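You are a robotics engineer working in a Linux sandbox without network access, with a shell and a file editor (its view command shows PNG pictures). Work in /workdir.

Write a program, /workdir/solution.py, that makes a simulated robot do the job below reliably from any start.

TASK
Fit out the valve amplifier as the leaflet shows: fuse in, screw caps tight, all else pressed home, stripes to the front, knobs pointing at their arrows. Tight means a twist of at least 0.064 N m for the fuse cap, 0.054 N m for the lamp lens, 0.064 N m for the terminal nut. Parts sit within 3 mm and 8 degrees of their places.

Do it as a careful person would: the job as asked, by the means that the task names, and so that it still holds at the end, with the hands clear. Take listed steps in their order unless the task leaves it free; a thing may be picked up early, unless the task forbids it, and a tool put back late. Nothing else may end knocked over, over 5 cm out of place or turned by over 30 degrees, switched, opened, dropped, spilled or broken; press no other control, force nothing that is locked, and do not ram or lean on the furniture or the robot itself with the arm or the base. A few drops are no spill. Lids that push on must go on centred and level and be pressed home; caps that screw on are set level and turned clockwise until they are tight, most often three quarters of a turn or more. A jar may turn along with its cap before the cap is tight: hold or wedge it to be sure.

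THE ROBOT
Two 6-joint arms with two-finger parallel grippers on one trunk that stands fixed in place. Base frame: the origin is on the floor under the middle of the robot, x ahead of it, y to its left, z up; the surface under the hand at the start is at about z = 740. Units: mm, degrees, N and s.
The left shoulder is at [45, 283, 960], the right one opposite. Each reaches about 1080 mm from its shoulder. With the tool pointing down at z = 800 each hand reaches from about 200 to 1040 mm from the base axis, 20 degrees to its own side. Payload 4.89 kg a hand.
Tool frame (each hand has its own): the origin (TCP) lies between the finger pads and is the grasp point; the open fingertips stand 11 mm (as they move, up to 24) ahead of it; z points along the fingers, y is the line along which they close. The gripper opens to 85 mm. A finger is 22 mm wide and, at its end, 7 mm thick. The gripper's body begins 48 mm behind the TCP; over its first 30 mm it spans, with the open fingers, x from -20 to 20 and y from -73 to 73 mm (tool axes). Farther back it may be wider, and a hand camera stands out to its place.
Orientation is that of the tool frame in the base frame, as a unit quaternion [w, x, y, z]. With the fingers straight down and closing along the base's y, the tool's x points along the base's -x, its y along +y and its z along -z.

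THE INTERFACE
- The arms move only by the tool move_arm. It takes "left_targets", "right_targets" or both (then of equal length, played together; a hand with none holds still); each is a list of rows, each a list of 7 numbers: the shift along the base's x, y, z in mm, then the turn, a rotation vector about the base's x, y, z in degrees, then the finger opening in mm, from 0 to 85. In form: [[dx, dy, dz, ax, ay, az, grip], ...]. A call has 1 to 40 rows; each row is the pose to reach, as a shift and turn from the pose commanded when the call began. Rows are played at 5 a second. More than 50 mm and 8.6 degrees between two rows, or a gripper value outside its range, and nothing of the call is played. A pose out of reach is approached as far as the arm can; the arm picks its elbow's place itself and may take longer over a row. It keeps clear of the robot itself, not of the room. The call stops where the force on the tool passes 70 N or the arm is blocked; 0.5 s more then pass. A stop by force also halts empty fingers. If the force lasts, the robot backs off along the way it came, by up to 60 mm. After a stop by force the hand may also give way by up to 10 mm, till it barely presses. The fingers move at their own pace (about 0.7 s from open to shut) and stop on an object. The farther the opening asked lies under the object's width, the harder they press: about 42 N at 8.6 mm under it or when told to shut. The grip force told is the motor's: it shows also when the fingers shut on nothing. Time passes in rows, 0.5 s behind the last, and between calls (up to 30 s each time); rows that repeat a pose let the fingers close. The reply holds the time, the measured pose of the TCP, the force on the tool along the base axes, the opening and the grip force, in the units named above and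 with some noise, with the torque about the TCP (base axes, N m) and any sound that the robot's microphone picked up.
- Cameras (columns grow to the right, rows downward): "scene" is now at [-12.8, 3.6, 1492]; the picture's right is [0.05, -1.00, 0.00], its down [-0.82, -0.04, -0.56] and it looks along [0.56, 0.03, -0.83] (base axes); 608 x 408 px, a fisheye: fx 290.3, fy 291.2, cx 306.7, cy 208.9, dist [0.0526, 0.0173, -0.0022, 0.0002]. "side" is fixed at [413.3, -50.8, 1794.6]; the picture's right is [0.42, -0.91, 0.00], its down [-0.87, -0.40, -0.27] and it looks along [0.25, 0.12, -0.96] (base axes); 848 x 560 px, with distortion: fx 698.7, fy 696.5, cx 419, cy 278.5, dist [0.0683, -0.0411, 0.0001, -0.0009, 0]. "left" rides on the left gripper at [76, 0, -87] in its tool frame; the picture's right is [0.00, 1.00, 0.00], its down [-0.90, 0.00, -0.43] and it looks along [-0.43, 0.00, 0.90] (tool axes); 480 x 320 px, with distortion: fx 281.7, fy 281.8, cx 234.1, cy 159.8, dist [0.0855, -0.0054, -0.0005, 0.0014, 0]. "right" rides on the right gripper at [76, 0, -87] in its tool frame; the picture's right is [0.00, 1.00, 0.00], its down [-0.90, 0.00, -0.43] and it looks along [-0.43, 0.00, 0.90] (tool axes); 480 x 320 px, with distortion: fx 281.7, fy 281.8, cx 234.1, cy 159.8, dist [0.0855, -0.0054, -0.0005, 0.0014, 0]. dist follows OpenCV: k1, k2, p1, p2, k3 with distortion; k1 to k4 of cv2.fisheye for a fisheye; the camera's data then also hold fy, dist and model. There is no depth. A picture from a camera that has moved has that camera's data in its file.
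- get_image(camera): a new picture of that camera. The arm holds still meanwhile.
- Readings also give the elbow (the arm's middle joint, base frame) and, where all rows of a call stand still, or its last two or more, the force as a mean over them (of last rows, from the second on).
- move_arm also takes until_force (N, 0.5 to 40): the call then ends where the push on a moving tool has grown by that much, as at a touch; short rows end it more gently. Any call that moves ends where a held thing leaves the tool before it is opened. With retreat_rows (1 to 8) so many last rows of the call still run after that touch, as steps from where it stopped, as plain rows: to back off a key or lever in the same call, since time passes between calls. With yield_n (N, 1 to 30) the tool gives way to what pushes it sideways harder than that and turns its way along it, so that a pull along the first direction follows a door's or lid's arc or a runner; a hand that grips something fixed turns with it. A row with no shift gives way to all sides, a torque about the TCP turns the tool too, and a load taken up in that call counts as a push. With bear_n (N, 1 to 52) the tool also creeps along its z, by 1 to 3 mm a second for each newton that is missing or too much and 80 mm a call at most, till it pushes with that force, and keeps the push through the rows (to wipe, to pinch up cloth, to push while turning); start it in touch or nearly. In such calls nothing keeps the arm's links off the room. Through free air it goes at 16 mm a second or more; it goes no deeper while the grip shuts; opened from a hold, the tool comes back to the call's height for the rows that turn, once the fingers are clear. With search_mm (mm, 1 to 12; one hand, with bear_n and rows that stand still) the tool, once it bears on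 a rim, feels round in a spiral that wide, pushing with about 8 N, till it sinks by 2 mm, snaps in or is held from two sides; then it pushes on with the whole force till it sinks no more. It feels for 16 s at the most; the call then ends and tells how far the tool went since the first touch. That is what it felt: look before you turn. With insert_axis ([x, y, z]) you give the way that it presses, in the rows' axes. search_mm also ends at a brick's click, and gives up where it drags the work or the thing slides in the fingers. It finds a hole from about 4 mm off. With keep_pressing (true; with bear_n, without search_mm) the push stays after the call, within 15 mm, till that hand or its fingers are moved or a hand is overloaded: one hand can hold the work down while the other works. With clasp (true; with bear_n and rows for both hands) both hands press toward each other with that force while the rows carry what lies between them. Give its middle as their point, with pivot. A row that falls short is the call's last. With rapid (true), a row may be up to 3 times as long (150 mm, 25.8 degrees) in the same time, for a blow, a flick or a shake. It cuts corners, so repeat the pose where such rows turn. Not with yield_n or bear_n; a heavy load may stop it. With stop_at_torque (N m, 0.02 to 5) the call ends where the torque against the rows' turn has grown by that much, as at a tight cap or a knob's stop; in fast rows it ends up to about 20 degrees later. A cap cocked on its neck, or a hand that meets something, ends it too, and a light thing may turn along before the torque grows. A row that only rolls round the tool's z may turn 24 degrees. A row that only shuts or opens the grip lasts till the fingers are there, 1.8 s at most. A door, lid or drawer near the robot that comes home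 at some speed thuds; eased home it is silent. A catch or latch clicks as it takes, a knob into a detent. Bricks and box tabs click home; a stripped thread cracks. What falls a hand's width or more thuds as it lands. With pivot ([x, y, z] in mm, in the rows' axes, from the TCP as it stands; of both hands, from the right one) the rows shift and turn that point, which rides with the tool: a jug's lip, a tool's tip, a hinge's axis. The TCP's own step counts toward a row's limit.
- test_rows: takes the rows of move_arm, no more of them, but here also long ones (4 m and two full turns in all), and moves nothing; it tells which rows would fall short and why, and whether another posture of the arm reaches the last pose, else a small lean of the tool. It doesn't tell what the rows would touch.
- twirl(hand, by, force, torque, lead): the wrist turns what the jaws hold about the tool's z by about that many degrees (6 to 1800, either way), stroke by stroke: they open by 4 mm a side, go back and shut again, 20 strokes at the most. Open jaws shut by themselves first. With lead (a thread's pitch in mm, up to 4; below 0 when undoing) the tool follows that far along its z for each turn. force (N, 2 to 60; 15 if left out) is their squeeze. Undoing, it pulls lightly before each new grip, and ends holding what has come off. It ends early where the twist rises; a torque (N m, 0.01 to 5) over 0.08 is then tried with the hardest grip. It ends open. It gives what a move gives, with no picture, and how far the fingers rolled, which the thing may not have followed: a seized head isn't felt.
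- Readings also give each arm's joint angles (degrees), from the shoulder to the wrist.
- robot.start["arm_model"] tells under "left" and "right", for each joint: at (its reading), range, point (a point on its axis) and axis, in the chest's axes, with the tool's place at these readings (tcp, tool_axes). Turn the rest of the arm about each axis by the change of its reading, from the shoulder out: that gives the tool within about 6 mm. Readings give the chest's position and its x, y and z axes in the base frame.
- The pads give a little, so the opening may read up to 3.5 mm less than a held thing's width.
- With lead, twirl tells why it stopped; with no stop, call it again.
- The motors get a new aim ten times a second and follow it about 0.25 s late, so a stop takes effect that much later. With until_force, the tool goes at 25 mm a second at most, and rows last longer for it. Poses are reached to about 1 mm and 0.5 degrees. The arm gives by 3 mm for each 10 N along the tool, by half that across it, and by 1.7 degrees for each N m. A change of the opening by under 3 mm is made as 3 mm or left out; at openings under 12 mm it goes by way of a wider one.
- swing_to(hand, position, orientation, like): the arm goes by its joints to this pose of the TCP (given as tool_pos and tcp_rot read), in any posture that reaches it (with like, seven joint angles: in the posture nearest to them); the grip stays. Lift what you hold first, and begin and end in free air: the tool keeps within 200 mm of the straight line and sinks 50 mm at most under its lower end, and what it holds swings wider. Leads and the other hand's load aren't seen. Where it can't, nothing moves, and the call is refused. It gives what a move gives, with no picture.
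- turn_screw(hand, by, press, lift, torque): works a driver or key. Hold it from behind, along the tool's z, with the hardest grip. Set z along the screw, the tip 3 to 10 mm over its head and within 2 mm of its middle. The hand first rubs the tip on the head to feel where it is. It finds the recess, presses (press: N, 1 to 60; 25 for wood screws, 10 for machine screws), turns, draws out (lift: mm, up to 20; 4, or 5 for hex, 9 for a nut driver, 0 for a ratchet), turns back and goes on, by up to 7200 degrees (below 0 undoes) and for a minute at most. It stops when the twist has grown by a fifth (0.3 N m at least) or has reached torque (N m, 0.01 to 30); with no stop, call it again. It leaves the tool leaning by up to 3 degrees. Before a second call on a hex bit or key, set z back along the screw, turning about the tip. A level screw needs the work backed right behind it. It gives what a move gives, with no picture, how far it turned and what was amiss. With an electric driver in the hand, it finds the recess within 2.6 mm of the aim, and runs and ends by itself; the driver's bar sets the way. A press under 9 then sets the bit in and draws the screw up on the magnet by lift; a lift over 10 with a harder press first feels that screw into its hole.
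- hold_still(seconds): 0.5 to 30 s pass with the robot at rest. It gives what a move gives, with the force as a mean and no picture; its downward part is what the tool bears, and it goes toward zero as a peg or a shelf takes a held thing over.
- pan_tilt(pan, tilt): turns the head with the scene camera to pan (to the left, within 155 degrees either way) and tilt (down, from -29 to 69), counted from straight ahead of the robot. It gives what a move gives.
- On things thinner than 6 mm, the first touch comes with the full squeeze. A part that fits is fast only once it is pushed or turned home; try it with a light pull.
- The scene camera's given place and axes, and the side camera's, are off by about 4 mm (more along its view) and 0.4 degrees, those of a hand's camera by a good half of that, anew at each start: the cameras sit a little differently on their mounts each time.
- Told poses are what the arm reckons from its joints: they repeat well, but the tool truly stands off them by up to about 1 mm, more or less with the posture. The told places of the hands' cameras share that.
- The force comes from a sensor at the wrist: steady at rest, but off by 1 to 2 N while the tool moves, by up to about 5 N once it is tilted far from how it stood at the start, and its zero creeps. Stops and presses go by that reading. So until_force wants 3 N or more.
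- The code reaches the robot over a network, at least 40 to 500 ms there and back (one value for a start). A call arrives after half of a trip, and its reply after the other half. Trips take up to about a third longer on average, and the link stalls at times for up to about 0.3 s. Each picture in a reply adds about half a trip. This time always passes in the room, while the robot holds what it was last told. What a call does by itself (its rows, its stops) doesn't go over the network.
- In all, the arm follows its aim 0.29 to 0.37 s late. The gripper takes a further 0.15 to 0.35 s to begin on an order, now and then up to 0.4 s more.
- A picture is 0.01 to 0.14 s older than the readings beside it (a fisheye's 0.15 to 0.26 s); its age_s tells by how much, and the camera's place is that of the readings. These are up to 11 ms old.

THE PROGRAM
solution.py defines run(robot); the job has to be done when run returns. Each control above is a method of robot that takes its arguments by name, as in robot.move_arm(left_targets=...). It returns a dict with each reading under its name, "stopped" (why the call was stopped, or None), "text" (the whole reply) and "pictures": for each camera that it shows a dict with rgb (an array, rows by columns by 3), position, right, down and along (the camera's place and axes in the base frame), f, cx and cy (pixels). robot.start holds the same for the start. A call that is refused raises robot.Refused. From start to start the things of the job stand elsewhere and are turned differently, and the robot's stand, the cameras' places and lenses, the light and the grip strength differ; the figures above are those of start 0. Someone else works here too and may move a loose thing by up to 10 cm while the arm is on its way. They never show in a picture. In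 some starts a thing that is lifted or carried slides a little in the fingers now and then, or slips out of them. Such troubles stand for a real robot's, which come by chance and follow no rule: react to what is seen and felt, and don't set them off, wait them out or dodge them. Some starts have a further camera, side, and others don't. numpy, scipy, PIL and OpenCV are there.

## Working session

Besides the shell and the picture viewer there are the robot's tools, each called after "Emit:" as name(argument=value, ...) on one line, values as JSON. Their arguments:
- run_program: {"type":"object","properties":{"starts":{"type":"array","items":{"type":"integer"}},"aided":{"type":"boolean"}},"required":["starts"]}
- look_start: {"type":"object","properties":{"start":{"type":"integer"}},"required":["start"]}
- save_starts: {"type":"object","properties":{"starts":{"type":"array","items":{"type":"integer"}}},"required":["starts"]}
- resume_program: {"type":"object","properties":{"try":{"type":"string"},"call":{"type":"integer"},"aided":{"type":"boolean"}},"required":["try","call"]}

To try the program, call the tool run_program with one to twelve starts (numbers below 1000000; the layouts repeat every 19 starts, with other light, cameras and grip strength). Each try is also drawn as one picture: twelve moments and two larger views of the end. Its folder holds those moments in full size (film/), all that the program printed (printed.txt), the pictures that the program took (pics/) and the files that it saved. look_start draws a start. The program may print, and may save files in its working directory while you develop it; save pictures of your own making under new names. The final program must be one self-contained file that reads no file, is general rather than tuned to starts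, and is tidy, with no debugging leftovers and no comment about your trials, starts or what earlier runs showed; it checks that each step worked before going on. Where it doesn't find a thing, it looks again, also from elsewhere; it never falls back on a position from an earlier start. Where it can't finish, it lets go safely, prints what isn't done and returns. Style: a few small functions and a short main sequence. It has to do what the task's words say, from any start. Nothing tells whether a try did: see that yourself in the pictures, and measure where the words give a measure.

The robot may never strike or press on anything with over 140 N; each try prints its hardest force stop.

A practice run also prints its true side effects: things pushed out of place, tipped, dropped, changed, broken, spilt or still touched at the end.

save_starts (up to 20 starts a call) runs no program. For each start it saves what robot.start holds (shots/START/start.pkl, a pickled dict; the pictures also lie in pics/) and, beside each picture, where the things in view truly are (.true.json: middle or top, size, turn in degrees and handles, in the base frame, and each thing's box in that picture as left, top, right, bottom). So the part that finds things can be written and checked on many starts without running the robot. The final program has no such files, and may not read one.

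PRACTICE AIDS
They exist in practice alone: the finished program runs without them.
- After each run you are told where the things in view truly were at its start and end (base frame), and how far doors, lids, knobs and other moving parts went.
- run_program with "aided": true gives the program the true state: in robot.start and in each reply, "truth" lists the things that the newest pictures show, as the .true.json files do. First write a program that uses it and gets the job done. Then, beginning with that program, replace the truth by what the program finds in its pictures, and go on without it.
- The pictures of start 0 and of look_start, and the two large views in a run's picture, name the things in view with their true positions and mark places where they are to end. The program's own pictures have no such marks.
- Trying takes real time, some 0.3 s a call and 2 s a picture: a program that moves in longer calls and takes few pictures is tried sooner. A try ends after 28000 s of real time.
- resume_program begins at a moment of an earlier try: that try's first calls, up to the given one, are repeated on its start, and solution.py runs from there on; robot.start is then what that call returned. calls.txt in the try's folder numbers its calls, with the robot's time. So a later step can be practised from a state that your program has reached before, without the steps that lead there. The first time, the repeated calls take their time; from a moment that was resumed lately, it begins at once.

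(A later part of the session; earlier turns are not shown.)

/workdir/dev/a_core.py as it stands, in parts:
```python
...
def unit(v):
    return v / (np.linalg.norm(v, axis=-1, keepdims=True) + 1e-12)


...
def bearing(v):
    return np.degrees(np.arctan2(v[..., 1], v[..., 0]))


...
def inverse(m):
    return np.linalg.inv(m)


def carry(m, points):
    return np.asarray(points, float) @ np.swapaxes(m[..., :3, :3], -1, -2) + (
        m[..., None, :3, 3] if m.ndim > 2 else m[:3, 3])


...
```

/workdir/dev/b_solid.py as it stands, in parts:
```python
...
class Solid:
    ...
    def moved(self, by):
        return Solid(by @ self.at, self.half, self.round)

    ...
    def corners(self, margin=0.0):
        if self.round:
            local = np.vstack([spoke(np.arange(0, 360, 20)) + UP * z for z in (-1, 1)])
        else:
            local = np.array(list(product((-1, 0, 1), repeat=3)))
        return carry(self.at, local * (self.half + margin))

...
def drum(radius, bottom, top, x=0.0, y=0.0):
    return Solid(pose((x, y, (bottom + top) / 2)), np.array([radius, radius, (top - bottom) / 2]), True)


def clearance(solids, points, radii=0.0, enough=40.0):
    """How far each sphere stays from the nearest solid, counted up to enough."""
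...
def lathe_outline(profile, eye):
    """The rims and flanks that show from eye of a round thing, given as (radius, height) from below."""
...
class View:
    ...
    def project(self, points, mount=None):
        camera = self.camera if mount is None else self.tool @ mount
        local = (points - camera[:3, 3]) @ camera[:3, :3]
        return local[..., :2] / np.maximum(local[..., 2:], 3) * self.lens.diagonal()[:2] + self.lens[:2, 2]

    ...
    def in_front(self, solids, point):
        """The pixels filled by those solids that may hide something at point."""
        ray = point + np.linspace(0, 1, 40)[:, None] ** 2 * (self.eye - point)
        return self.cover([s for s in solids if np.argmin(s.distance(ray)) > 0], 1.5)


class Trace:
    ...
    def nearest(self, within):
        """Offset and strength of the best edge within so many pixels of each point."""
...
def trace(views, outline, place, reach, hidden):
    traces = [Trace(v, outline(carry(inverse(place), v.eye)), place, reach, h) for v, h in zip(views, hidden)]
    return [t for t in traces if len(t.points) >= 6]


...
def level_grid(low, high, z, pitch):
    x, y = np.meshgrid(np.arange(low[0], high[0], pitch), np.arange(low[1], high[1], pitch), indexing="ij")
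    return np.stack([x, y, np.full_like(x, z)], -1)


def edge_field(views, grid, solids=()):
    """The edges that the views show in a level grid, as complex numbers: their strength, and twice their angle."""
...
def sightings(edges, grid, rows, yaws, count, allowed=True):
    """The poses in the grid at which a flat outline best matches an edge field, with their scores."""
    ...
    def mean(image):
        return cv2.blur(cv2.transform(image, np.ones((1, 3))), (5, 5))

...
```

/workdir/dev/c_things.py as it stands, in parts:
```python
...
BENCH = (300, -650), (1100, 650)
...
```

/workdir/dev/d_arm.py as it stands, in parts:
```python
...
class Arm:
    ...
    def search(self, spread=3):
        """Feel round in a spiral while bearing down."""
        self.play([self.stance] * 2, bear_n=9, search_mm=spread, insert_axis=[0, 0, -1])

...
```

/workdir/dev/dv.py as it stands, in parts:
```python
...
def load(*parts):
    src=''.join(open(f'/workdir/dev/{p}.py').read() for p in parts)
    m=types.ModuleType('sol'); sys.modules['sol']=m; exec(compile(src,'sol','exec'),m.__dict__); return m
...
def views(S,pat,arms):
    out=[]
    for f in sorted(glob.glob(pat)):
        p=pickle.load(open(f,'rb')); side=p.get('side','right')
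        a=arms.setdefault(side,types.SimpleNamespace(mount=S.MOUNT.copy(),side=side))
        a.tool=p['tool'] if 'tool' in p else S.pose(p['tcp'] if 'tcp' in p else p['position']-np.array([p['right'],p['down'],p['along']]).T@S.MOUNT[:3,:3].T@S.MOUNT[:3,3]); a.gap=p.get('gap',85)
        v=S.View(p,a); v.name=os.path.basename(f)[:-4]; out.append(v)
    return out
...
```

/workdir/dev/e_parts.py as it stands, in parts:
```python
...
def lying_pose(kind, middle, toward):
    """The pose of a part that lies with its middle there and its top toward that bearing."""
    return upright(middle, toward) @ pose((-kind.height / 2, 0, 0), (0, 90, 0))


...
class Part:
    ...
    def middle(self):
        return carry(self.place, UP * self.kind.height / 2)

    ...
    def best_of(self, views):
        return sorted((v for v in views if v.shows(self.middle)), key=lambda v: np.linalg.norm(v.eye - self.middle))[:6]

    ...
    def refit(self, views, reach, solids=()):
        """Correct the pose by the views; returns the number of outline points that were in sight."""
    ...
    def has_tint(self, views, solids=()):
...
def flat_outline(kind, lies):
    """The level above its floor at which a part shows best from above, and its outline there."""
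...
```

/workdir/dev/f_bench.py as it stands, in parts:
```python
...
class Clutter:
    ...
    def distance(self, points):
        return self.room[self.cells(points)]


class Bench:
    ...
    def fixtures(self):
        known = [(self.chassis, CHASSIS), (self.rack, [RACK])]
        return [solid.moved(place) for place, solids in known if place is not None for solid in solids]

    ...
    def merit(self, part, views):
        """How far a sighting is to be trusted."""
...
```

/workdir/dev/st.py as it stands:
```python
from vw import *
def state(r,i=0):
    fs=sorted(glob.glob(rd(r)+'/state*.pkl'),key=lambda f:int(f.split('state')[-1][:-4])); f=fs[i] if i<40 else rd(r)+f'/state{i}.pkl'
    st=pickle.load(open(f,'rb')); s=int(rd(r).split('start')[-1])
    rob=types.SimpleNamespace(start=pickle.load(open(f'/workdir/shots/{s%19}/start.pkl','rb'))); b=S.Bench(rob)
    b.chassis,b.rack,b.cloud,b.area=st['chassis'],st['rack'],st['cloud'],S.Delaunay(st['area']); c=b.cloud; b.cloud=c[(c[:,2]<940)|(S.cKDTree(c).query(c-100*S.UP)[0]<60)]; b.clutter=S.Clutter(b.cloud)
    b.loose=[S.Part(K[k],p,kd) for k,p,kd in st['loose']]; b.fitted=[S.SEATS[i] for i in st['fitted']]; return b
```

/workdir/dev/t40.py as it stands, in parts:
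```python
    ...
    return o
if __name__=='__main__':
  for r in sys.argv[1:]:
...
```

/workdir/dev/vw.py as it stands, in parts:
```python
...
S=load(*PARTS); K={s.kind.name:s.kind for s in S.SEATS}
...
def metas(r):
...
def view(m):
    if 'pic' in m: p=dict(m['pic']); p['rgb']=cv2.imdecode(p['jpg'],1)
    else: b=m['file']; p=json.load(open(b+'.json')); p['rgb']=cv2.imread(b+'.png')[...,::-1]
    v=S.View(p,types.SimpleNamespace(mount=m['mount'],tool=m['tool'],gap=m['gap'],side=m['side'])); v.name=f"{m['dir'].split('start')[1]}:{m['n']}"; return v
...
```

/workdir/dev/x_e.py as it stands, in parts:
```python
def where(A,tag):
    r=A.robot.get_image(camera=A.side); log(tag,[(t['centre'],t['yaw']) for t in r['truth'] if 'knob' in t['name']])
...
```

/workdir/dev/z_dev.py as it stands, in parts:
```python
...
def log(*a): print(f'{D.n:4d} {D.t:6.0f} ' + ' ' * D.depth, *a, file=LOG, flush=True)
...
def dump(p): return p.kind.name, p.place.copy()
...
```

View /workdir/pics/a.png

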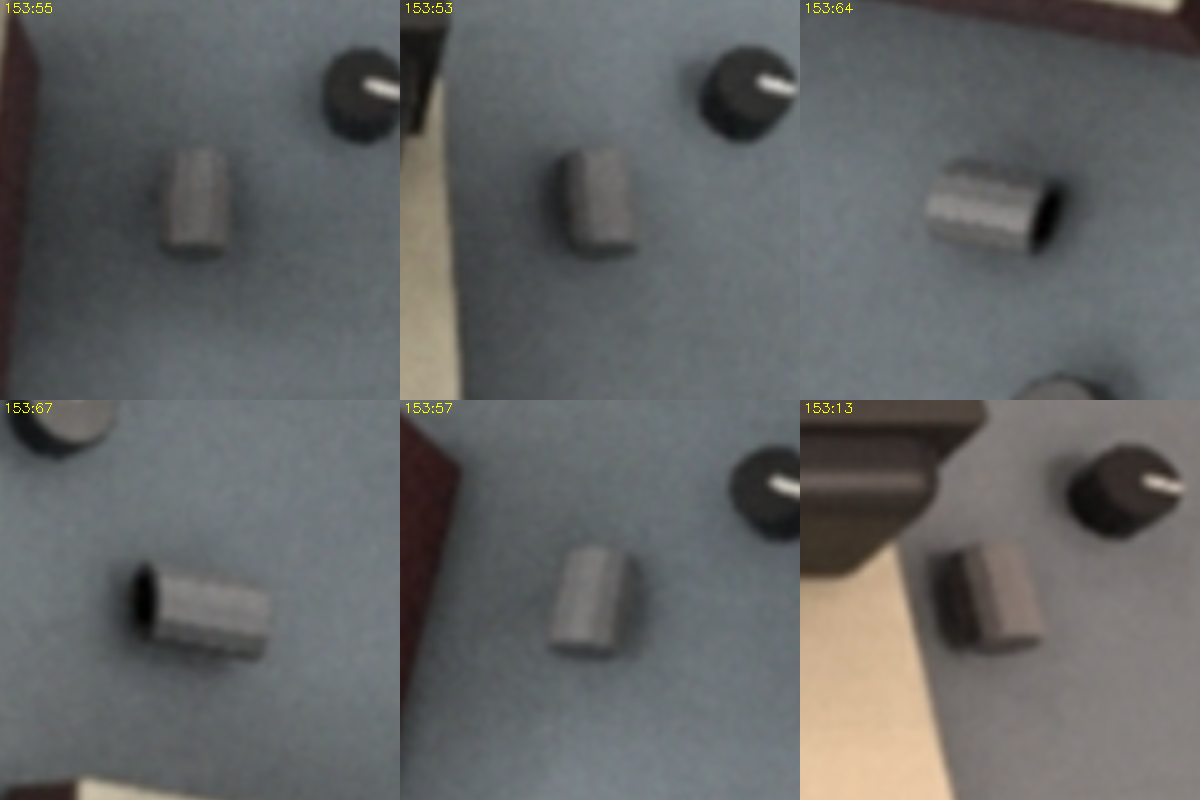

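```bash
cd /workdir/dev; cat > t64.py <<'E'
from st import *
r=sys.argv[1]; at=np.array(list(map(float,sys.argv[2].split(','))))
M=metas(r); b=state(r,0)
ms=[M[n] for n in sorted(M)[:38]]
mounts={m['side']:m['mount'] for m in M.values()}
ms=[m for m in ms if m['tool'][2,3]<1050 and m['tool'][2,3]>1000][:22]
for m in ms: m['mount']=mounts[m['side']]
vs=[view(m) for m in ms]; print(len(vs),[round(v.grain,1) for v in vs])
kind=S.FUSE_CAP
b.loose=[p for p in b.loose if p.place[2,3]>743 and not p.lies]
solids=[s for s in b.solids() if s.corners()[:,2].max()>743]
grid=S.level_grid(*S.BENCH,740,1.3); slabs=b.fixtures()[0],b.fixtures()[-1]; allowed=S.clearance(slabs,grid+S.UP)>5
level,rows=S.flat_outline(kind,True); f=S.edge_field(vs,grid+S.UP*round(level/4)*4,solids)
for i,(place,score) in enumerate(S.sightings(f,grid,rows,np.arange(0,180,300/kind.height),60,allowed)):
    part=S.Part(kind,S.lying_pose(kind,place[:3,3]+S.UP*level,S.bearing(place[:3,0])),score=score); near=part.best_of(vs)
    d=np.linalg.norm(part.middle[:2]-at)
    if len(near)>1:
        t=part.has_tint(near,solids); n=part.refit(near,4,solids)
        print(i,part.middle.round(),'%.2f'%score,t,n,'%.2f'%part.quality,'%.2f'%b.merit(part,vs),'<<<' if d<15 else '')
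E
python t64.py 37:153 687,-150
```

```text
22 [np.float32(4.4), np.float32(4.5), np.float32(4.4), np.float32(4.3), np.float32(5.0), np.float32(5.1), np.float32(5.1), np.float32(4.8), np.float32(4.7), np.float32(5.6), np.float32(5.3), np.float32(5.4), np.float32(5.4), np.float32(5.5), np.float32(5.7), np.float32(6.1), np.float32(6.0), np.float32(5.7), np.float32(5.6), np.float32(6.2), np.float32(6.5), np.float32(6.2)]
1 [565. 543. 749.] 0.39 False 330 0.44 0.09 
2 [ 470. -157.  749.] 0.38 True 392 0.31 0.12 
3 [517. 469. 749.] 0.38 False 244 0.37 0.07 
4 [540. 543. 749.] 0.37 False 257 0.42 0.08 
5 [ 427. -362.  749.] 0.37 True 233 0.25 0.09 
6 [576. 535. 749.] 0.36 False 328 0.40 0.07 
7 [809. 321. 749.] 0.35 False 408 0.30 0.11 
9 [ 657. -597.  749.] 0.35 True 142 0.28 0.05 
10 [535. 470. 749.] 0.35 False 367 0.33 0.06 
11 [576. 547. 749.] 0.35 False 328 0.44 0.08 
12 [482. 179. 749.] 0.34 False 413 0.29 0.10 
13 [579. 457. 749.] 0.34 False 460 0.28 0.05 
14 [517. 445. 749.] 0.34 False 228 0.41 0.07 
15 [508. 196. 749.] 0.34 False 413 0.26 0.09 
19 [485. 554. 749.] 0.32 False 164 0.35 0.06 
20 [ 655. -622.  749.] 0.32 False 161 0.30 0.05 
22 [635. 463. 749.] 0.32 False 387 0.34 0.05 
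23 [ 687. -626.  749.] 0.32 False 130 0.29 0.05 
24 [ 688. -149.  749.] 0.31 True 497 0.41 0.13 <<<
26 [ 804. -632.  749.] 0.30 True 111 0.43 0.06 
27 [ 434. -332.  749.] 0.30 True 252 0.22 0.07 
28 [545. 593. 749.] 0.30 False 206 0.26 0.02 
29 [ 498. -135.  749.] 0.30 True 381 0.24 0.07 
30 [490. 520. 749.] 0.30 False 165 0.41 0.06 
31 [ 804. -449.  749.] 0.30 True 437 0.35 0.09 
32 [ 735. -291.  749.] 0.30 False 496 0.24 0.07 
33 [ 710. -267.  749.] 0.30 False 494 0.30 0.09 
34 [ 733. -365.  749.] 0.29 False 470 0.24 0.07 
35 [569. 469. 749.] 0.29 False 467 0.30 0.04 
36 [ 499. -145.  749.] 0.29 True 429 0.24 0.07 
38 [ 660. -267.  749.] 0.29 False 498 0.30 0.09 
41 [ 797. -608.  749.] 0.28 True 163 0.31 0.04 
42 [751. 536. 749.] 0.28 True 295 0.25 0.00 
45 [ 709. -372.  749.] 0.28 False 484 0.21 0.00 
46 [ 657. -372.  749.] 0.28 False 486 0.26 0.07 
48 [821. 605. 749.] 0.28 True 115 0.36 0.00 
49 [502. 554. 749.] 0.28 False 160 0.29 0.04 
50 [504. 520. 749.] 0.28 False 163 0.36 0.05 
52 [624. 520. 749.] 0.27 False 327 0.28 0.04 
53 [642. 435. 749.] 0.27 False 457 0.24 0.03 
54 [ 534. -237.  749.] 0.27 True 429 0.32 0.09 
55 [648. 469. 749.] 0.27 False 384 0.29 0.04 
56 [987. 394. 749.] 0.27 True 330 0.22 0.00 
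59 [ 639. -639.  749.] 0.27 True 139 0.21 0.00 
```

```bash
cd /workdir/dev; ls -d ../runs/0[23]*_start* | sed 's/.*runs.//' | awk -F_ '{print $1}' | uniq -c | tr '\n' ' '; du -sh ../runs; df -h /workdir | tail -1; python - <<'E'
import glob,pickle,os
n=0;L=[]
for d in sorted(glob.glob('/workdir/runs/0*_start*')):
    f=d+'/views.pkl'
    if os.path.exists(f) and os.path.getsize(f)>1e6:
        m=pickle.load(open(f,'rb'))
        if 'pic' in m and m['n']<10: L.append(d.split('/')[-1])
print(len(L),L)
E
```

```text
      3 020       3 021       4 022       4 023       2 024       8 025       1 026      12 027      12 028      12 029      12 030      12 031       3 032       2 033       2 034       2 035      12 036      12 037 7.9G	../runs
/dev/vda        252G  9.5G   72G  12% /
109 ['022_start23', '022_start24', '022_start32', '022_start33', '023_start23', '023_start24', '023_start32', '023_start33', '025_start38', '025_start39', '025_start40', '025_start41', '025_start46', '025_start52', '025_start53', '025_start56', '027_start42', '027_start43', '027_start45', '027_start47', '027_start49', '027_start50', '027_start51', '027_start55', '027_start57', '027_start59', '027_start72', '027_start75', '028_start58', '028_start60', '028_start63', '028_start65', '028_start67', '028_start69', '028_start71', '028_start73', '028_start76', '028_start78', '028_start91', '028_start94', '029_start110', '029_start113', '029_start77', '029_start79', '029_start80', '029_start81', '029_start83', '029_start84', '029_start85', '029_start87', '029_start89', '029_start93', '030_start114', '030_start115', '030_start116', '030_start117', '030_start118', '030_start119', '030_start120', '030_start121', '030_start122', '030_start123', '030_start124', '030_start125', '031_start124', '031_start126',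 '031_start127', '031_start128', '031_start129', '031_start130', '031_start131', '031_start132', '031_start133', '031_start134', '031_start135', '031_start136', '032_start126', '032_start19', '032_start23', '033_start126', '033_start19', '034_start126', '034_start19', '035_start126', '035_start19', '036_start130', '036_start137', '036_start138', '036_start139', '036_start140', '036_start141', '036_start142', '036_start143', '036_start144', '036_start145', '036_start146', '036_start147', '037_start144', '037_start148', '037_start149', '037_start150', '037_start151', '037_start152', '037_start153', '037_start154', '037_start155', '037_start157', '037_start158', '037_start163']
```

```bash
cd /workdir/dev; mkdir -p ds; cat > t65.py <<'E'
from st import *
import time
def first(r):
    f=open(r+'/views.pkl','rb'); n0=min(int(x.split('state')[-1][:-4]) for x in glob.glob(r+'/state*.pkl')); out=[]
    while True:
        try: m=pickle.load(f)
        except EOFError: break
        if m['n']>n0: break
        m['dir']=r; out.append(m)
    st=pickle.load(open(f'{r}/state{n0}.pkl','rb')); ms=[]
    for side,(mount,_) in zip(('left','right'),st['arms']):
        for m in [m for m in out if m['side']==side][:11]: m['mount']=mount; ms.append(m)
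    th={}
    for m in out:
        for t in m['truth']: th[t['name'],tuple(np.round(np.array(t['centre'])/20))]=t
    b=state(r,0)
    return [view(m) for m in ms],b,list(th.values())
def runs():
    d={}
    for r in sorted(glob.glob('/workdir/runs/0[23]*_start*')):
        f=r+'/views.pkl'
        if os.path.exists(f) and os.path.getsize(f)>1e6 and glob.glob(r+'/state*.pkl'):
            m=pickle.load(open(f,'rb'))
            if 'pic' in m and m['n']<10: d[int(r.split('start')[-1])]=r
    return d
if __name__=='__main__':
  for s,r in list(runs().items())[int(sys.argv[1])::2]:
    t0=time.time(); vs,b,th=first(r); found=[(p.kind.name,p.middle) for p in b.loose]
    b.loose=[p for p in b.loose if p.place[2,3]>743 and not p.lies]
    solids=[x for x in b.solids() if x.corners()[:,2].max()>743]
    grid=S.level_grid(*S.BENCH,740,1.3); slabs=b.fixtures()[0],b.fixtures()[-1]; allowed=S.clearance(slabs,grid+S.UP)>5
    F={0:S.edge_field(vs,grid,solids)}; C=[]
    for kind in (S.FUSE_CAP,S.LENS,S.BLACK_NUT,S.RED_NUT,S.KNOB,S.CAPACITOR,S.CAN):
      for lies in (False,True):
        level,rows=S.flat_outline(kind,lies); step=round(level/4)*4
        if step not in F: F[step]=S.edge_field(vs,grid+S.UP*step,solids)
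        many=kind in (S.FUSE_CAP,S.CAN) and lies
        for i,(place,score) in enumerate(S.sightings(F[step],grid,rows,np.arange(0,180,300/kind.height) if lies else [0],60 if many else 24,allowed)):
            part=S.Part(kind,S.lying_pose(kind,place[:3,3]+S.UP*level,S.bearing(place[:3,0])) if lies else place,score=score); near=part.best_of(vs)
            if score<.2 or len(near)<2 or not part.has_tint(near,solids): continue
            p0=part.place; n=part.refit(near,4,solids)
            if n<=20: continue
            hidden=[v.in_front(solids,part.middle) for v in near]; pts=[]
            for j,t in enumerate(S.trace(near,lambda e:S.lathe_outline(kind.profile,e),part.place,0,hidden)):
                o,g=t.nearest(1.); pts.append(np.c_[t.local,o,g,t.normal,t.uv-t.view.project(part.middle),np.full(len(o),j)])
            top=np.r_[part.middle[:2],part.top]
            sight=np.mean([b.clutter.distance(top+np.outer(np.arange(35,400,5),S.unit(v.eye-top))).min()>4 for v in near])
            c=((part.middle[:2]-S.BENCH[0])/1.3).round().astype(int)
            cut=lambda f:np.pad(f,70)[c[0]:c[0]+141,c[1]:c[1]+141].astype(np.complex64)
            side,cs=S.carry(S.inverse(b.rack),[part.middle,b.chassis[:3,3]])[:,1]
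            C.append(dict(kind=kind.name,lies=lies,rank=i,score=score,q=part.quality,n=n,place=part.place,p0=p0,middle=part.middle,pts=np.vstack(pts).astype(np.float32),sight=sight,
                merit=b.merit(part,vs),beyond=side*np.sign(cs)<-100,far=np.linalg.norm(part.middle-b.chassis[:3,3]),cl=b.clutter.distance(part.middle)))
    pickle.dump(dict(C=C,th=th,found=found,r=r,F={k:v[::1,::1].astype(np.complex64) for k,v in F.items() if k in (0,8,16)}),open(f'ds/{s}.pkl','wb')); print(s,len(C),round(time.time()-t0),flush=True)
E
export OMP_NUM_THREADS=1 OPENBLAS_NUM_THREADS=1; (python t65.py 0 > ds/log0 2>&1 &); (python t65.py 1 > ds/log1 2>&1 &); sleep 120; cat ds/log0 ds/log1
```

```text
23 88 10
32 95 10
38 91 10
40 101 10
46 85 9
53 91 9
42 102 10
45 100 10
49 86 9
51 85 10
57 92 10
72 88 9
24 103 10
33 89 9
39 99 10
41 95 10
52 97 9
56 106 10
43 102 10
47 90 10
50 87 10
55 98 10
59 135 11
```

```bash
cd /workdir/dev; python - <<'E'
import glob,re,collections,numpy as np
D=collections.defaultdict(list); Fa=collections.defaultdict(list)
for f in sorted(glob.glob('/workdir/runs/0[23]*_start*/log.txt')):
    if int(f.split('/')[-2][:3])<27: continue
    insp=False
    for l in open(f):
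        if 'inspect' in l: insp=True
        if ' fill ' in l or 'survey' in l: insp=False
        m=re.search(r'refit -> ([a-z ]+) \[(.*?)\] ([SL])\S* q([\d.]+) \| err \[(.*?)\].* n(\d+)',l)
        if m and not insp:
            e=np.array(m[5].split(),float); z=float(m[2].split()[2]); k=(m[1],m[3],'deck' if z>790 and m[1]=='knob' else '')
            (D if np.linalg.norm(e)<7 else Fa)[k].append((float(m[4]),int(m[6]),f.split('/')[-2][1:].replace('_start',':')+':'+l.split()[0]))
for k in sorted(D):
    q=np.array([x[0] for x in D[k]]); print(k,len(q),np.percentile(q,[0,1,5,25,50,95]).round(2),sorted(D[k])[:4])
print()
for k in sorted(Fa): print(k,len(Fa[k]),sorted(Fa[k])[::-1][:7])
E
```

```text
('black nut', 'S', '') 2 [0.42 0.42 0.42 0.43 0.44 0.45] [(0.42, 61, '31:124:264'), (0.45, 60, '30:120:333')]
('capacitor', 'L', '') 322 [0.   0.34 0.41 0.51 0.57 0.71] [(0.0, 0, '31:135:578'), (0.26, 89, '31:124:563'), (0.3, 86, '27:72:707'), (0.34, 178, '28:91:652')]
('capacitor', 'S', '') 433 [0.34 0.38 0.43 0.52 0.58 0.69] [(0.34, 89, '27:49:505'), (0.35, 87, '31:124:603'), (0.36, 77, '31:134:601'), (0.37, 84, '31:124:526')]
('driver valve', 'L', '') 4 [0.5  0.5  0.5  0.51 0.52 0.56] [(0.5, 75, '31:126:872'), (0.51, 175, '31:126:889'), (0.53, 82, '31:126:894'), (0.57, 162, '31:126:869')]
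('driver valve', 'S', '') 196 [0.34 0.38 0.42 0.46 0.51 0.61] [(0.34, 58, '31:134:623'), (0.37, 58, '31:126:1050'), (0.38, 56, '31:126:726'), (0.38, 58, '31:134:645')]
('fuse', 'S', '') 84 [0.41 0.49 0.56 0.64 0.74 0.87] [(0.41, 44, '37:163:147'), (0.51, 44, '28:91:138'), (0.51, 44, '30:124:144'), (0.51, 44, '31:124:140')]
('fuse cap', 'L', '') 63 [0.25 0.29 0.35 0.42 0.5  0.6 ] [(0.25, 155, '31:134:165'), (0.32, 156, '31:129:168'), (0.34, 157, '30:115:167'), (0.35, 73, '28:91:166')]
('fuse cap', 'S', '') 87 [0.   0.   0.34 0.44 0.48 0.59] [(0.0, 0, '31:130:168'), (0.0, 0, '36:130:168'), (0.0, 0, '37:149:171'), (0.32, 67, '31:124:183')]
('knob', 'S', '') 597 [0.35 0.4  0.45 0.51 0.55 0.65] [(0.35, 61, '37:150:401'), (0.38, 48, '28:71:439'), (0.38, 60, '30:118:458'), (0.38, 61, '27:49:391')]
('knob', 'S', 'deck') 224 [0.32 0.33 0.37 0.68 0.73 0.81] [(0.32, 41, '29:85:500'), (0.32, 42, '29:85:569'), (0.33, 41, '29:85:576'), (0.33, 42, '29:85:494')]
('lamp lens', 'S', '') 85 [0.   0.   0.39 0.47 0.52 0.63] [(0.0, 0, '30:124:291'), (0.0, 0, '30:124:349'), (0.0, 0, '36:143:226'), (0.37, 42, '27:49:206')]
('output valve', 'S', '') 146 [0.31 0.31 0.36 0.42 0.46 0.55] [(0.31, 94, '31:124:896'), (0.31, 122, '29:79:905'), (0.32, 92, '29:79:910'), (0.32, 92, '37:163:842')]
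('rectifier', 'S', '') 72 [0.31 0.33 0.38 0.45 0.51 0.62] [(0.31, 68, '31:124:871'), (0.34, 68, '31:134:773'), (0.35, 68, '27:49:759'), (0.36, 68, '28:91:862')]
('red nut', 'S', '') 8 [0.37 0.37 0.39 0.44 0.45 0.53] [(0.37, 61, '31:124:338'), (0.43, 60, '29:93:311'), (0.44, 60, '29:113:315'), (0.44, 60, '37:154:324')]
('screening can', 'L', '') 370 [0.21 0.29 0.33 0.4  0.45 0.6 ] [(0.21, 160, '29:84:761'), (0.25, 160, '27:47:656'), (0.28, 160, '27:49:642'), (0.28, 160, '28:91:745')]
('screening can', 'S', '') 150 [0.31 0.32 0.37 0.45 0.5  0.64] [(0.31, 62, '28:71:689'), (0.32, 62, '29:81:854'), (0.33, 62, '29:87:781'), (0.35, 62, '31:124:771')]

('black nut', 'S', '') 7 [(0.59, 61, '31:133:313'), (0.54, 61, '31:135:244'), (0.53, 61, '30:116:246'), (0.51, 63, '29:113:239'), (0.5, 61, '30:121:243'), (0.49, 61, '29:93:239'), (0.38, 60, '37:154:255')]
('capacitor', 'L', '') 100 [(0.66, 178, '27:72:677'), (0.63, 176, '29:113:508'), (0.63, 176, '27:42:470'), (0.63, 166, '27:47:485'), (0.62, 178, '31:129:531'), (0.62, 178, '27:50:487'), (0.62, 159, '30:120:638')]
('driver valve', 'S', '') 4 [(0.37, 56, '31:126:661'), (0.34, 56, '31:126:663'), (0.29, 56, '31:126:1154'), (0.21, 58, '31:126:1219')]
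('fuse cap', 'L', '') 11 [(0.39, 80, '37:153:570'), (0.37, 144, '37:153:564'), (0.35, 80, '37:153:568'), (0.33, 150, '30:120:165'), (0.28, 64, '37:153:375'), (0.23, 64, '37:153:372'), (0.21, 120, '37:153:363')]
('fuse cap', 'S', '') 18 [(0.27, 66, '37:153:229'), (0.27, 65, '37:153:295'), (0.26, 67, '37:153:437'), (0.26, 66, '37:153:439'), (0.26, 64, '37:153:227'), (0.25, 66, '28:58:170'), (0.21, 66, '37:153:163')]
('knob', 'S', '') 7 [(0.17, 62, '29:83:389'), (0.16, 44, '31:130:405'), (0.15, 58, '31:130:403'), (0.15, 58, '30:121:418'), (0.15, 58, '28:69:406'), (0.14, 44, '37:149:430'), (0.11, 62, '37:149:428')]
('knob', 'S', 'deck') 8 [(0.57, 58, '29:85:642'), (0.46, 58, '29:85:636'), (0.37, 58, '29:85:634'), (0.36, 58, '29:85:646'), (0.32, 58, '29:85:638'), (0.32, 57, '29:85:644'), (0.31, 58, '29:85:640')]
('lamp lens', 'S', '') 6 [(0.27, 25, '28:67:227'), (0.21, 42, '28:67:223'), (0.17, 42, '36:139:221'), (0.16, 42, '27:51:212'), (0.16, 36, '36:139:224'), (0.0, 0, '28:67:232')]
('output valve', 'S', '') 2 [(0.22, 94, '29:79:1110'), (0.19, 83, '29:79:1047')]
('screening can', 'L', '') 13 [(0.3, 72, '31:130:915'), (0.27, 142, '31:130:910'), (0.26, 163, '31:130:1001'), (0.24, 54, '31:130:1004'), (0.16, 160, '37:150:699'), (0.16, 72, '37:150:702'), (0.16, 72, '31:131:638')]
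('screening can', 'S', '') 4 [(0.26, 62, '28:94:650'), (0.22, 64, '28:94:648'), (0.16, 62, '30:116:732'), (0.15, 62, '29:87:675')]
```

```bash
cd /workdir/dev; sleep 330; cat ds/log0 ds/log1 | wc -l; pgrep -f t65
```

```text
86
12061
12063
```

```bash
cd /workdir/dev; sleep 20; pgrep -f t65; cat > t66.py <<'E'
from st import *
NAMES={'knob':'pointer knob','capacitor':'filter capacitor'}
def loadall():
    A={}
    for f in glob.glob('ds/*.pkl'):
        s=int(f[3:-4]); d=pickle.load(open(f,'rb')); F=d.pop('F')
        mag={k:np.abs(v) for k,v in F.items()}
        for c in d['C']:
            k=K[c['kind']]; part=S.Part(k,c['place']); c['s']=s
            if 'nut' in k.name: ts=[(m,False) for n,m in d['found'] if n==k.name]
            else: ts=[(np.array(t['centre']),t['tilt']>45) for t in d['th'] if t['name']==NAMES.get(k.name,k.name)]
            c['true']=any(np.linalg.norm((m-c['middle'])[:2])<(9 if k.pins else 4.5) and l==c['lies'] for m,l in ts)
            allp=[np.array(t['centre']) for t in d['th'] if t['name'] in ('pointer knob','filter capacitor','fuse cap','lamp lens','screening can')]+[m for n,m in d['found'] if 'nut' in n]
            sizes=[max(t['size'])/2 for t in d['th'] if t['name'] in ('pointer knob','filter capacitor','fuse cap','lamp lens','screening can')]+[8]*2
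            c['onpart']=any(np.linalg.norm((m-c['middle'])[:2])<z+6 for m,z in zip(allp,sizes))
            ci=((c['middle'][:2]-S.BENCH[0])/1.3).round().astype(int); g=S.level_grid((-91,-91),(92,92),0,1.3)[:141,:141]+np.r_[c['middle'][:2],c['middle'][2]]
            dist=part.solids()[0].distance(g)
            if k.pins and c['lies']: dist=S.drum(k.radius,-k.pins,k.height+k.pins).moved(part.place).distance(g)
            w=np.pad(mag[0],70)[ci[0]:ci[0]+141,ci[1]:ci[1]+141]
            c['ring']=[w[(dist>a)&(dist<b)].mean() for a,b in ((4,8),(8,14),(14,22),(22,32))]
            P=c['pts']; g=P[:,4]*np.exp(-(P[:,3]/.9)**2)
            wp=S.carry(c['place'],P[:,:3])-c['middle']
            if c['lies']:
                along=P[:,2]; ax=c['place'][:3,2]; sd=wp@np.cross(ax,S.UP)
                sec=np.where(along<.5,0,np.where(along>k.height-2.5,1,np.where(sd>0,2,3)))
            else: sec=((S.bearing(wp)+225)//90).astype(int)%4
            c['sec']=np.array([g[sec==i].mean() if (sec==i).sum()>3 else 0 for i in range(4)])
            c['pv']=np.array([g[P[:,-1]==j].mean() for j in np.unique(P[:,-1])]); del c['pts']
        A[s]=d
    return A
if __name__=='__main__': pickle.dump(loadall(),open('dsall.pkl','wb'))
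E
python t66.py; cat > t67.py <<'E'
import pickle,numpy as np
np.set_printoptions(precision=2,suppress=True,linewidth=170)
A=pickle.load(open('dsall.pkl','rb')); C=[c for d in A.values() for c in d['C']]
P=[0,2,10,50,90,98,100]
for kind in ('fuse cap','lamp lens','black nut','red nut','knob','capacitor','screening can'):
  for lies in (False,True):
    T=[c for c in C if c['kind']==kind and c['lies']==lies and c['true']]; F=[c for c in C if c['kind']==kind and c['lies']==lies and not c['true'] and not c['onpart']]
    if not T: continue
    print('==',kind,lies,len(T),len(F))
    for name,f in dict(rank=lambda c:c['rank'],score=lambda c:c['score'],q=lambda c:c['q'],smin=lambda c:c['sec'].min(),r1=lambda c:c['ring'][1],r2=lambda c:c['ring'][2],merit=lambda c:c['merit']).items():
        print('  ',name.ljust(6),np.percentile([f(c) for c in T],P),np.percentile([f(c) for c in F],P) if F else '')
E
python t67.py
```

```text
== fuse cap False 69 611
   rank   [0.   0.   0.   1.   3.   5.28 7.  ] [ 0.  2.  4. 13. 22. 23. 23.]
   score  [0.47 0.48 0.51 0.58 0.67 0.71 0.73] [0.32 0.33 0.35 0.4  0.51 0.57 0.65]
   q      [0.43 0.45 0.5  0.56 0.63 0.65 0.69] [0.16 0.19 0.21 0.27 0.37 0.41 0.48]
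   smin   [0.25 0.32 0.34 0.45 0.57 0.6  0.62] [0.04 0.07 0.11 0.17 0.27 0.34 0.38]
   r1     [0.15 0.16 0.18 0.27 0.38 0.44 0.44] [0.1  0.18 0.22 0.33 0.5  0.58 0.67]
   r2     [0.07 0.07 0.08 0.16 0.25 0.31 0.32] [0.08 0.15 0.2  0.3  0.44 0.59 0.69]
   merit  [0.22 0.23 0.25 0.32 0.39 0.47 0.48] [0.   0.   0.   0.   0.06 0.11 0.17]
== fuse cap True 24 1028
   rank   [ 0.    0.    0.    1.   13.7  19.86 24.  ] [ 0.  5. 13. 42. 56. 59. 59.]
   score  [0.31 0.33 0.34 0.39 0.45 0.46 0.47] [0.24 0.25 0.26 0.29 0.33 0.37 0.42]
   q      [0.34 0.35 0.38 0.47 0.55 0.62 0.64] [0.17 0.22 0.24 0.31 0.39 0.45 0.53]
   smin   [0.13 0.17 0.24 0.29 0.35 0.36 0.37] [0.   0.05 0.1  0.19 0.27 0.32 0.39]
   r1     [0.14 0.15 0.18 0.26 0.35 0.38 0.38] [0.09 0.17 0.24 0.38 0.52 0.65 0.73]
   r2     [0.07 0.07 0.08 0.12 0.25 0.28 0.28] [0.09 0.15 0.21 0.34 0.47 0.53 0.62]
   merit  [0.13 0.13 0.13 0.18 0.25 0.28 0.29] [0.   0.   0.   0.05 0.1  0.13 0.15]
== lamp lens False 94 15
   rank   [0. 0. 0. 0. 1. 1. 1.] [ 0.   0.   0.   2.  22.6 23.  23. ]
   score  [0.63 0.64 0.69 0.76 0.8  0.83 0.87] [0.32 0.32 0.32 0.67 0.82 0.84 0.84]
   q      [0.39 0.43 0.51 0.58 0.65 0.69 0.72] [0.27 0.27 0.27 0.52 0.7  0.73 0.74]
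   smin   [0.33 0.35 0.4  0.53 0.6  0.64 0.66] [0.14 0.14 0.15 0.45 0.67 0.67 0.67]
   r1     [0.11 0.13 0.15 0.2  0.26 0.28 0.3 ] [0.19 0.2  0.2  0.28 0.35 0.37 0.37]
   r2     [0.04 0.04 0.05 0.06 0.18 0.24 0.34] [0.15 0.16 0.16 0.22 0.41 0.43 0.43]
   merit  [0.27 0.33 0.37 0.43 0.51 0.57 0.62] [0.04 0.04 0.05 0.1  0.13 0.14 0.15]
== black nut False 88 436
   rank   [1.   1.   2.   2.   5.   5.26 6.  ] [ 1.   2.7  4.  12.  21.  23.  23. ]
   score  [0.47 0.54 0.58 0.64 0.68 0.7  0.71] [0.34 0.35 0.37 0.44 0.54 0.63 0.69]
   q      [0.45 0.5  0.55 0.65 0.69 0.74 0.75] [0.18 0.22 0.24 0.3  0.4  0.48 0.73]
   smin   [0.32 0.43 0.49 0.59 0.67 0.7  0.7 ] [0.05 0.08 0.12 0.2  0.3  0.39 0.7 ]
   r1     [0.15 0.17 0.22 0.3  0.4  0.46 0.48] [0.1  0.13 0.21 0.37 0.5  0.58 0.65]
   r2     [0.04 0.05 0.06 0.11 0.26 0.29 0.3 ] [0.06 0.12 0.19 0.31 0.49 0.59 0.63]
   merit  [0.21 0.28 0.34 0.4  0.47 0.49 0.53] [0.   0.   0.   0.   0.08 0.11 0.46]
== red nut False 88 32
   rank   [0. 0. 0. 0. 0. 0. 1.] [ 0.  0.  0. 16. 23. 23. 23.]
   score  [0.7  0.78 0.81 0.83 0.86 0.88 0.88] [0.35 0.35 0.36 0.39 0.82 0.85 0.86]
   q      [0.43 0.46 0.54 0.62 0.7  0.73 0.74] [0.2  0.2  0.22 0.27 0.62 0.63 0.65]
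   smin   [0.37 0.39 0.43 0.58 0.66 0.68 0.72] [0.12 0.12 0.12 0.17 0.57 0.59 0.6 ]
   r1     [0.16 0.18 0.21 0.28 0.36 0.41 0.43] [0.18 0.18 0.25 0.43 0.51 0.54 0.55]
   r2     [0.05 0.05 0.07 0.12 0.31 0.38 0.43] [0.07 0.07 0.09 0.32 0.45 0.47 0.49]
   merit  [0.3  0.39 0.44 0.52 0.6  0.63 0.64] [0.   0.   0.   0.05 0.51 0.53 0.54]
== knob False 282 424
   rank   [ 0.  0.  0.  3.  6.  9. 10.] [ 0.    0.46  4.   12.5  21.   23.   23.  ]
   score  [0.47 0.5  0.54 0.59 0.65 0.69 0.71] [0.33 0.36 0.39 0.44 0.58 0.64 0.69]
   q      [0.44 0.47 0.55 0.62 0.7  0.74 0.77] [0.18 0.21 0.24 0.31 0.41 0.46 0.5 ]
   smin   [0.36 0.43 0.49 0.58 0.67 0.71 0.76] [0.03 0.07 0.1  0.16 0.26 0.31 0.38]
   r1     [0.15 0.16 0.19 0.27 0.36 0.41 0.45] [0.13 0.18 0.26 0.36 0.48 0.55 0.64]
   r2     [0.05 0.06 0.07 0.11 0.21 0.28 0.31] [0.1  0.15 0.19 0.28 0.42 0.56 0.65]
   merit  [0.22 0.25 0.31 0.38 0.44 0.48 0.51] [0.   0.   0.   0.03 0.09 0.12 0.22]
== capacitor True 181 1
   rank   [0. 0. 0. 1. 5. 6. 7.] [8. 8. 8. 8. 8. 8. 8.]
   score  [0.36 0.39 0.42 0.48 0.53 0.58 0.62] [0.4 0.4 0.4 0.4 0.4 0.4 0.4]
   q      [0.34 0.39 0.46 0.53 0.62 0.65 0.66] [0.29 0.29 0.29 0.29 0.29 0.29 0.29]
   smin   [0.16 0.3  0.37 0.45 0.54 0.59 0.64] [0.12 0.12 0.12 0.12 0.12 0.12 0.12]
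   r1     [0.09 0.15 0.17 0.26 0.35 0.4  0.41] [0.32 0.32 0.32 0.32 0.32 0.32 0.32]
   r2     [0.07 0.08 0.11 0.16 0.23 0.31 0.37] [0.36 0.36 0.36 0.36 0.36 0.36 0.36]
   merit  [0.14 0.15 0.19 0.26 0.31 0.35 0.37] [0.04 0.04 0.04 0.04 0.04 0.04 0.04]
== screening can True 171 2765
   rank   [ 0.  0.  0.  3.  5.  6. 11.] [ 2.  8. 16. 38. 55. 58. 59.]
   score  [0.32 0.34 0.38 0.44 0.49 0.53 0.56] [0.2  0.21 0.22 0.25 0.3  0.34 0.4 ]
   q      [0.27 0.34 0.39 0.48 0.55 0.6  0.63] [0.15 0.2  0.24 0.3  0.38 0.43 0.52]
   smin   [0.19 0.22 0.31 0.39 0.47 0.54 0.56] [0.   0.08 0.11 0.18 0.24 0.29 0.34]
   r1     [0.13 0.18 0.21 0.32 0.41 0.47 0.49] [0.15 0.18 0.21 0.31 0.44 0.51 0.66]
   r2     [0.07 0.08 0.1  0.16 0.26 0.36 0.39] [0.1  0.16 0.19 0.3  0.42 0.48 0.57]
   merit  [0.11 0.13 0.16 0.21 0.26 0.3  0.32] [0.   0.   0.   0.05 0.09 0.11 0.15]
```

```bash
cd /workdir/dev; cat > t68.py <<'E'
import pickle,numpy as np
from scipy.optimize import minimize
np.set_printoptions(precision=2,suppress=True,linewidth=170)
A=pickle.load(open('dsall.pkl','rb'))
A={s:d for s,d in A.items() if len(d['found'])>=17}
C=[c for d in A.values() for c in d['C'] if c['true'] or not c['onpart']]
print(len(A),len(C))
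def prior(c):
    unusual=c['lies']!=(c['kind'] in('screening can','capacitor')) and c['kind']!='fuse cap'
    return c['sight']*.5**(int(c['beyond'])+int(c['far']>550)+int(unusual))
feats=dict(score=lambda c:np.log(c['score']),q=lambda c:np.log(c['q']),smin=lambda c:np.log(c['sec'].min()+.05),r0=lambda c:c['ring'][0],r1=lambda c:c['ring'][1],r2=lambda c:c['ring'][2],r3=lambda c:c['ring'][3],pvmin=lambda c:np.log(c['pv'].min()+.05),prior=lambda c:np.log(prior(c)+.05),lies=lambda c:float(c['lies']),n=lambda c:len(c['pv']),one=lambda c:1.)
D=[c for c in C if c['kind'] in('fuse cap','screening can')]
for names in (['score','q','prior','lies','one'],['score','q','r2','prior','lies','one'],['score','q','r2','smin','prior','lies','one'],['score','q','r2','smin','prior','one'],['score','r2','smin','prior','lies','one'],list(feats)):
    X=np.array([[feats[n](c) for n in names] for c in D]); y=np.array([c['true'] for c in D])*2-1
    r=minimize(lambda w:np.logaddexp(0,-y*(X@w)).sum()+.003*w@w,np.zeros(len(names)))
    print('%.1f'%r.fun,dict(zip(names,r.x.round(1).tolist())))
def margins(f,label):
    out=[]
    for s,d in A.items():
        for kind in ('fuse cap','screening can','capacitor','knob','black nut','lamp lens','red nut'):
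            T=[c for c in d['C'] if c['kind']==kind and c['true']]; F=[c for c in d['C'] if c['kind']==kind and not c['true'] and not c['onpart']]
            if T and F:
                t=min(T,key=f); w=max(F,key=f); out.append((round(f(t)/max(f(w),1e-3),2),s,kind[:8],round(float(f(t)),3),w['middle'][:2].round().tolist(),'L' if w['lies'] else 'S'))
    out.sort(); print(label,np.percentile([o[0] for o in out],[0,1,2,5,10])); [print('   ',o) for o in out[:7]]
    print('   true min',np.percentile([f(c) for c in C if c['true']],[0,1,5]),'false max',np.percentile([f(c) for c in C if not c['true']],[100,99.9,99]))
margins(lambda c:c['score']*c['q']*prior(c),'now')
margins(lambda c:max(c['score']-.5*c['ring'][2],0)*c['q']*prior(c),'score-.5ring')
margins(lambda c:c['score']*c['q']*(1-c['ring'][2])**2*prior(c),'(1-ring)^2')
margins(lambda c:c['score']*c['q']*(1-c['ring'][2])*prior(c),'(1-ring)')
margins(lambda c:max(c['score']-.5*c['ring'][2],0)*(c['q']+c['sec'].min())/2*prior(c),'score-.5ring, sec')
E
python t68.py 2>&1 | sed 's/np.float[0-9]*//g'
```

```text
88 7459
29.8 {'score': 30.5, 'q': 8.7, 'prior': 14.5, 'lies': 8.9, 'one': 31.1}
13.5 {'score': 25.7, 'q': 8.3, 'r2': -20.2, 'prior': 11.7, 'lies': 9.3, 'one': 30.5}
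10.5 {'score': 21.2, 'q': 0.8, 'r2': -24.0, 'smin': 7.4, 'prior': 10.1, 'lies': 7.1, 'one': 30.2}
14.7 {'score': 17.8, 'q': -0.3, 'r2': -29.6, 'smin': 8.3, 'prior': 13.8, 'one': 34.1}
10.5 {'score': 21.2, 'r2': -24.4, 'smin': 7.8, 'prior': 10.3, 'lies': 7.0, 'one': 30.0}
7.6 {'score': 23.6, 'q': -0.7, 'smin': 6.0, 'r0': 3.9, 'r1': -7.6, 'r2': -13.7, 'r3': -9.0, 'pvmin': 1.8, 'prior': 9.8, 'lies': 7.6, 'n': 1.5, 'one': 23.5}
now [1.17 1.28 1.39 1.54 1.71]
    ((1.17), 76, 'screenin', 0.112, [479.0, -146.0], 'L')
    ((1.2), 131, 'screenin', 0.116, [883.0, 47.0], 'L')
    ((1.21), 39, 'fuse cap', 0.147, [803.0, -447.0], 'L')
    ((1.21), 47, 'screenin', 0.112, [812.0, 35.0], 'L')
    ((1.28), 91, 'screenin', 0.133, [785.0, -554.0], 'L')
    ((1.29), 69, 'screenin', 0.126, [526.0, 390.0], 'L')
    ((1.31), 73, 'screenin', 0.133, [479.0, -172.0], 'L')
   true min [0.11 0.13 0.17] false max [0.17 0.15 0.12]
score-.5ring [1.12 1.45 1.85 2.19 2.77]
    ((1.12), 130, 'screenin', 0.094, [479.0, -214.0], 'L')
    ((1.23), 73, 'screenin', 0.081, [479.0, -172.0], 'L')
    ((1.29), 76, 'screenin', 0.083, [479.0, -213.0], 'L')
    ((1.31), 131, 'screenin', 0.086, [479.0, -357.0], 'L')
    ((1.38), 149, 'screenin', 0.103, [478.0, -215.0], 'L')
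    ((1.57), 123, 'screenin', 0.116, [359.0, 342.0], 'L')
    ((1.78), 114, 'screenin', 0.134, [479.0, -178.0], 'L')
   true min [0.08 0.1  0.13] false max [0.13 0.09 0.07]
(1-ring)^2 [0.98 1.14 1.43 1.82 2.25]
    ((0.98), 130, 'screenin', 0.083, [478.0, -174.0], 'L')
    ((1.03), 76, 'screenin', 0.069, [479.0, -213.0], 'L')
    ((1.09), 123, 'screenin', 0.084, [359.0, 342.0], 'L')
    ((1.1), 73, 'screenin', 0.076, [479.0, -172.0], 'L')
    ((1.1), 131, 'screenin', 0.074, [479.0, -387.0], 'L')
    ((1.2), 149, 'screenin', 0.092, [478.0, -187.0], 'L')
    ((1.38), 152, 'screenin', 0.115, [478.0, -219.0], 'L')
   true min [0.07 0.08 0.11] false max [0.09 0.08 0.07]
(1-ring) [1.1  1.38 1.55 1.76 1.99]
    ((1.1), 76, 'screenin', 0.088, [479.0, -146.0], 'L')
    ((1.13), 130, 'screenin', 0.116, [478.0, -174.0], 'L')
    ((1.15), 131, 'screenin', 0.093, [479.0, -387.0], 'L')
    ((1.2), 73, 'screenin', 0.1, [479.0, -172.0], 'L')
    ((1.34), 149, 'screenin', 0.124, [478.0, -187.0], 'L')
    ((1.45), 123, 'screenin', 0.129, [359.0, 342.0], 'L')
    ((1.49), 114, 'screenin', 0.139, [479.0, -178.0], 'L')
   true min [0.09 0.12 0.14] false max [0.11 0.1  0.09]
score-.5ring, sec [1.43 1.69 2.08 2.42 2.94]
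    ((1.43), 130, 'screenin', 0.09, [478.0, -174.0], 'L')
    ((1.46), 76, 'screenin', 0.073, [479.0, -213.0], 'L')
    ((1.49), 131, 'screenin', 0.074, [479.0, -357.0], 'L')
    ((1.51), 73, 'screenin', 0.077, [479.0, -172.0], 'L')
    ((1.69), 120, 'fuse cap', 0.125, [960.0, -72.0], 'S')
    ((1.69), 149, 'screenin', 0.098, [478.0, -187.0], 'L')
    ((1.82), 139, 'fuse cap', 0.149, [962.0, -74.0], 'S')
   true min [0.07 0.09 0.12] false max [0.12 0.08 0.05]
```

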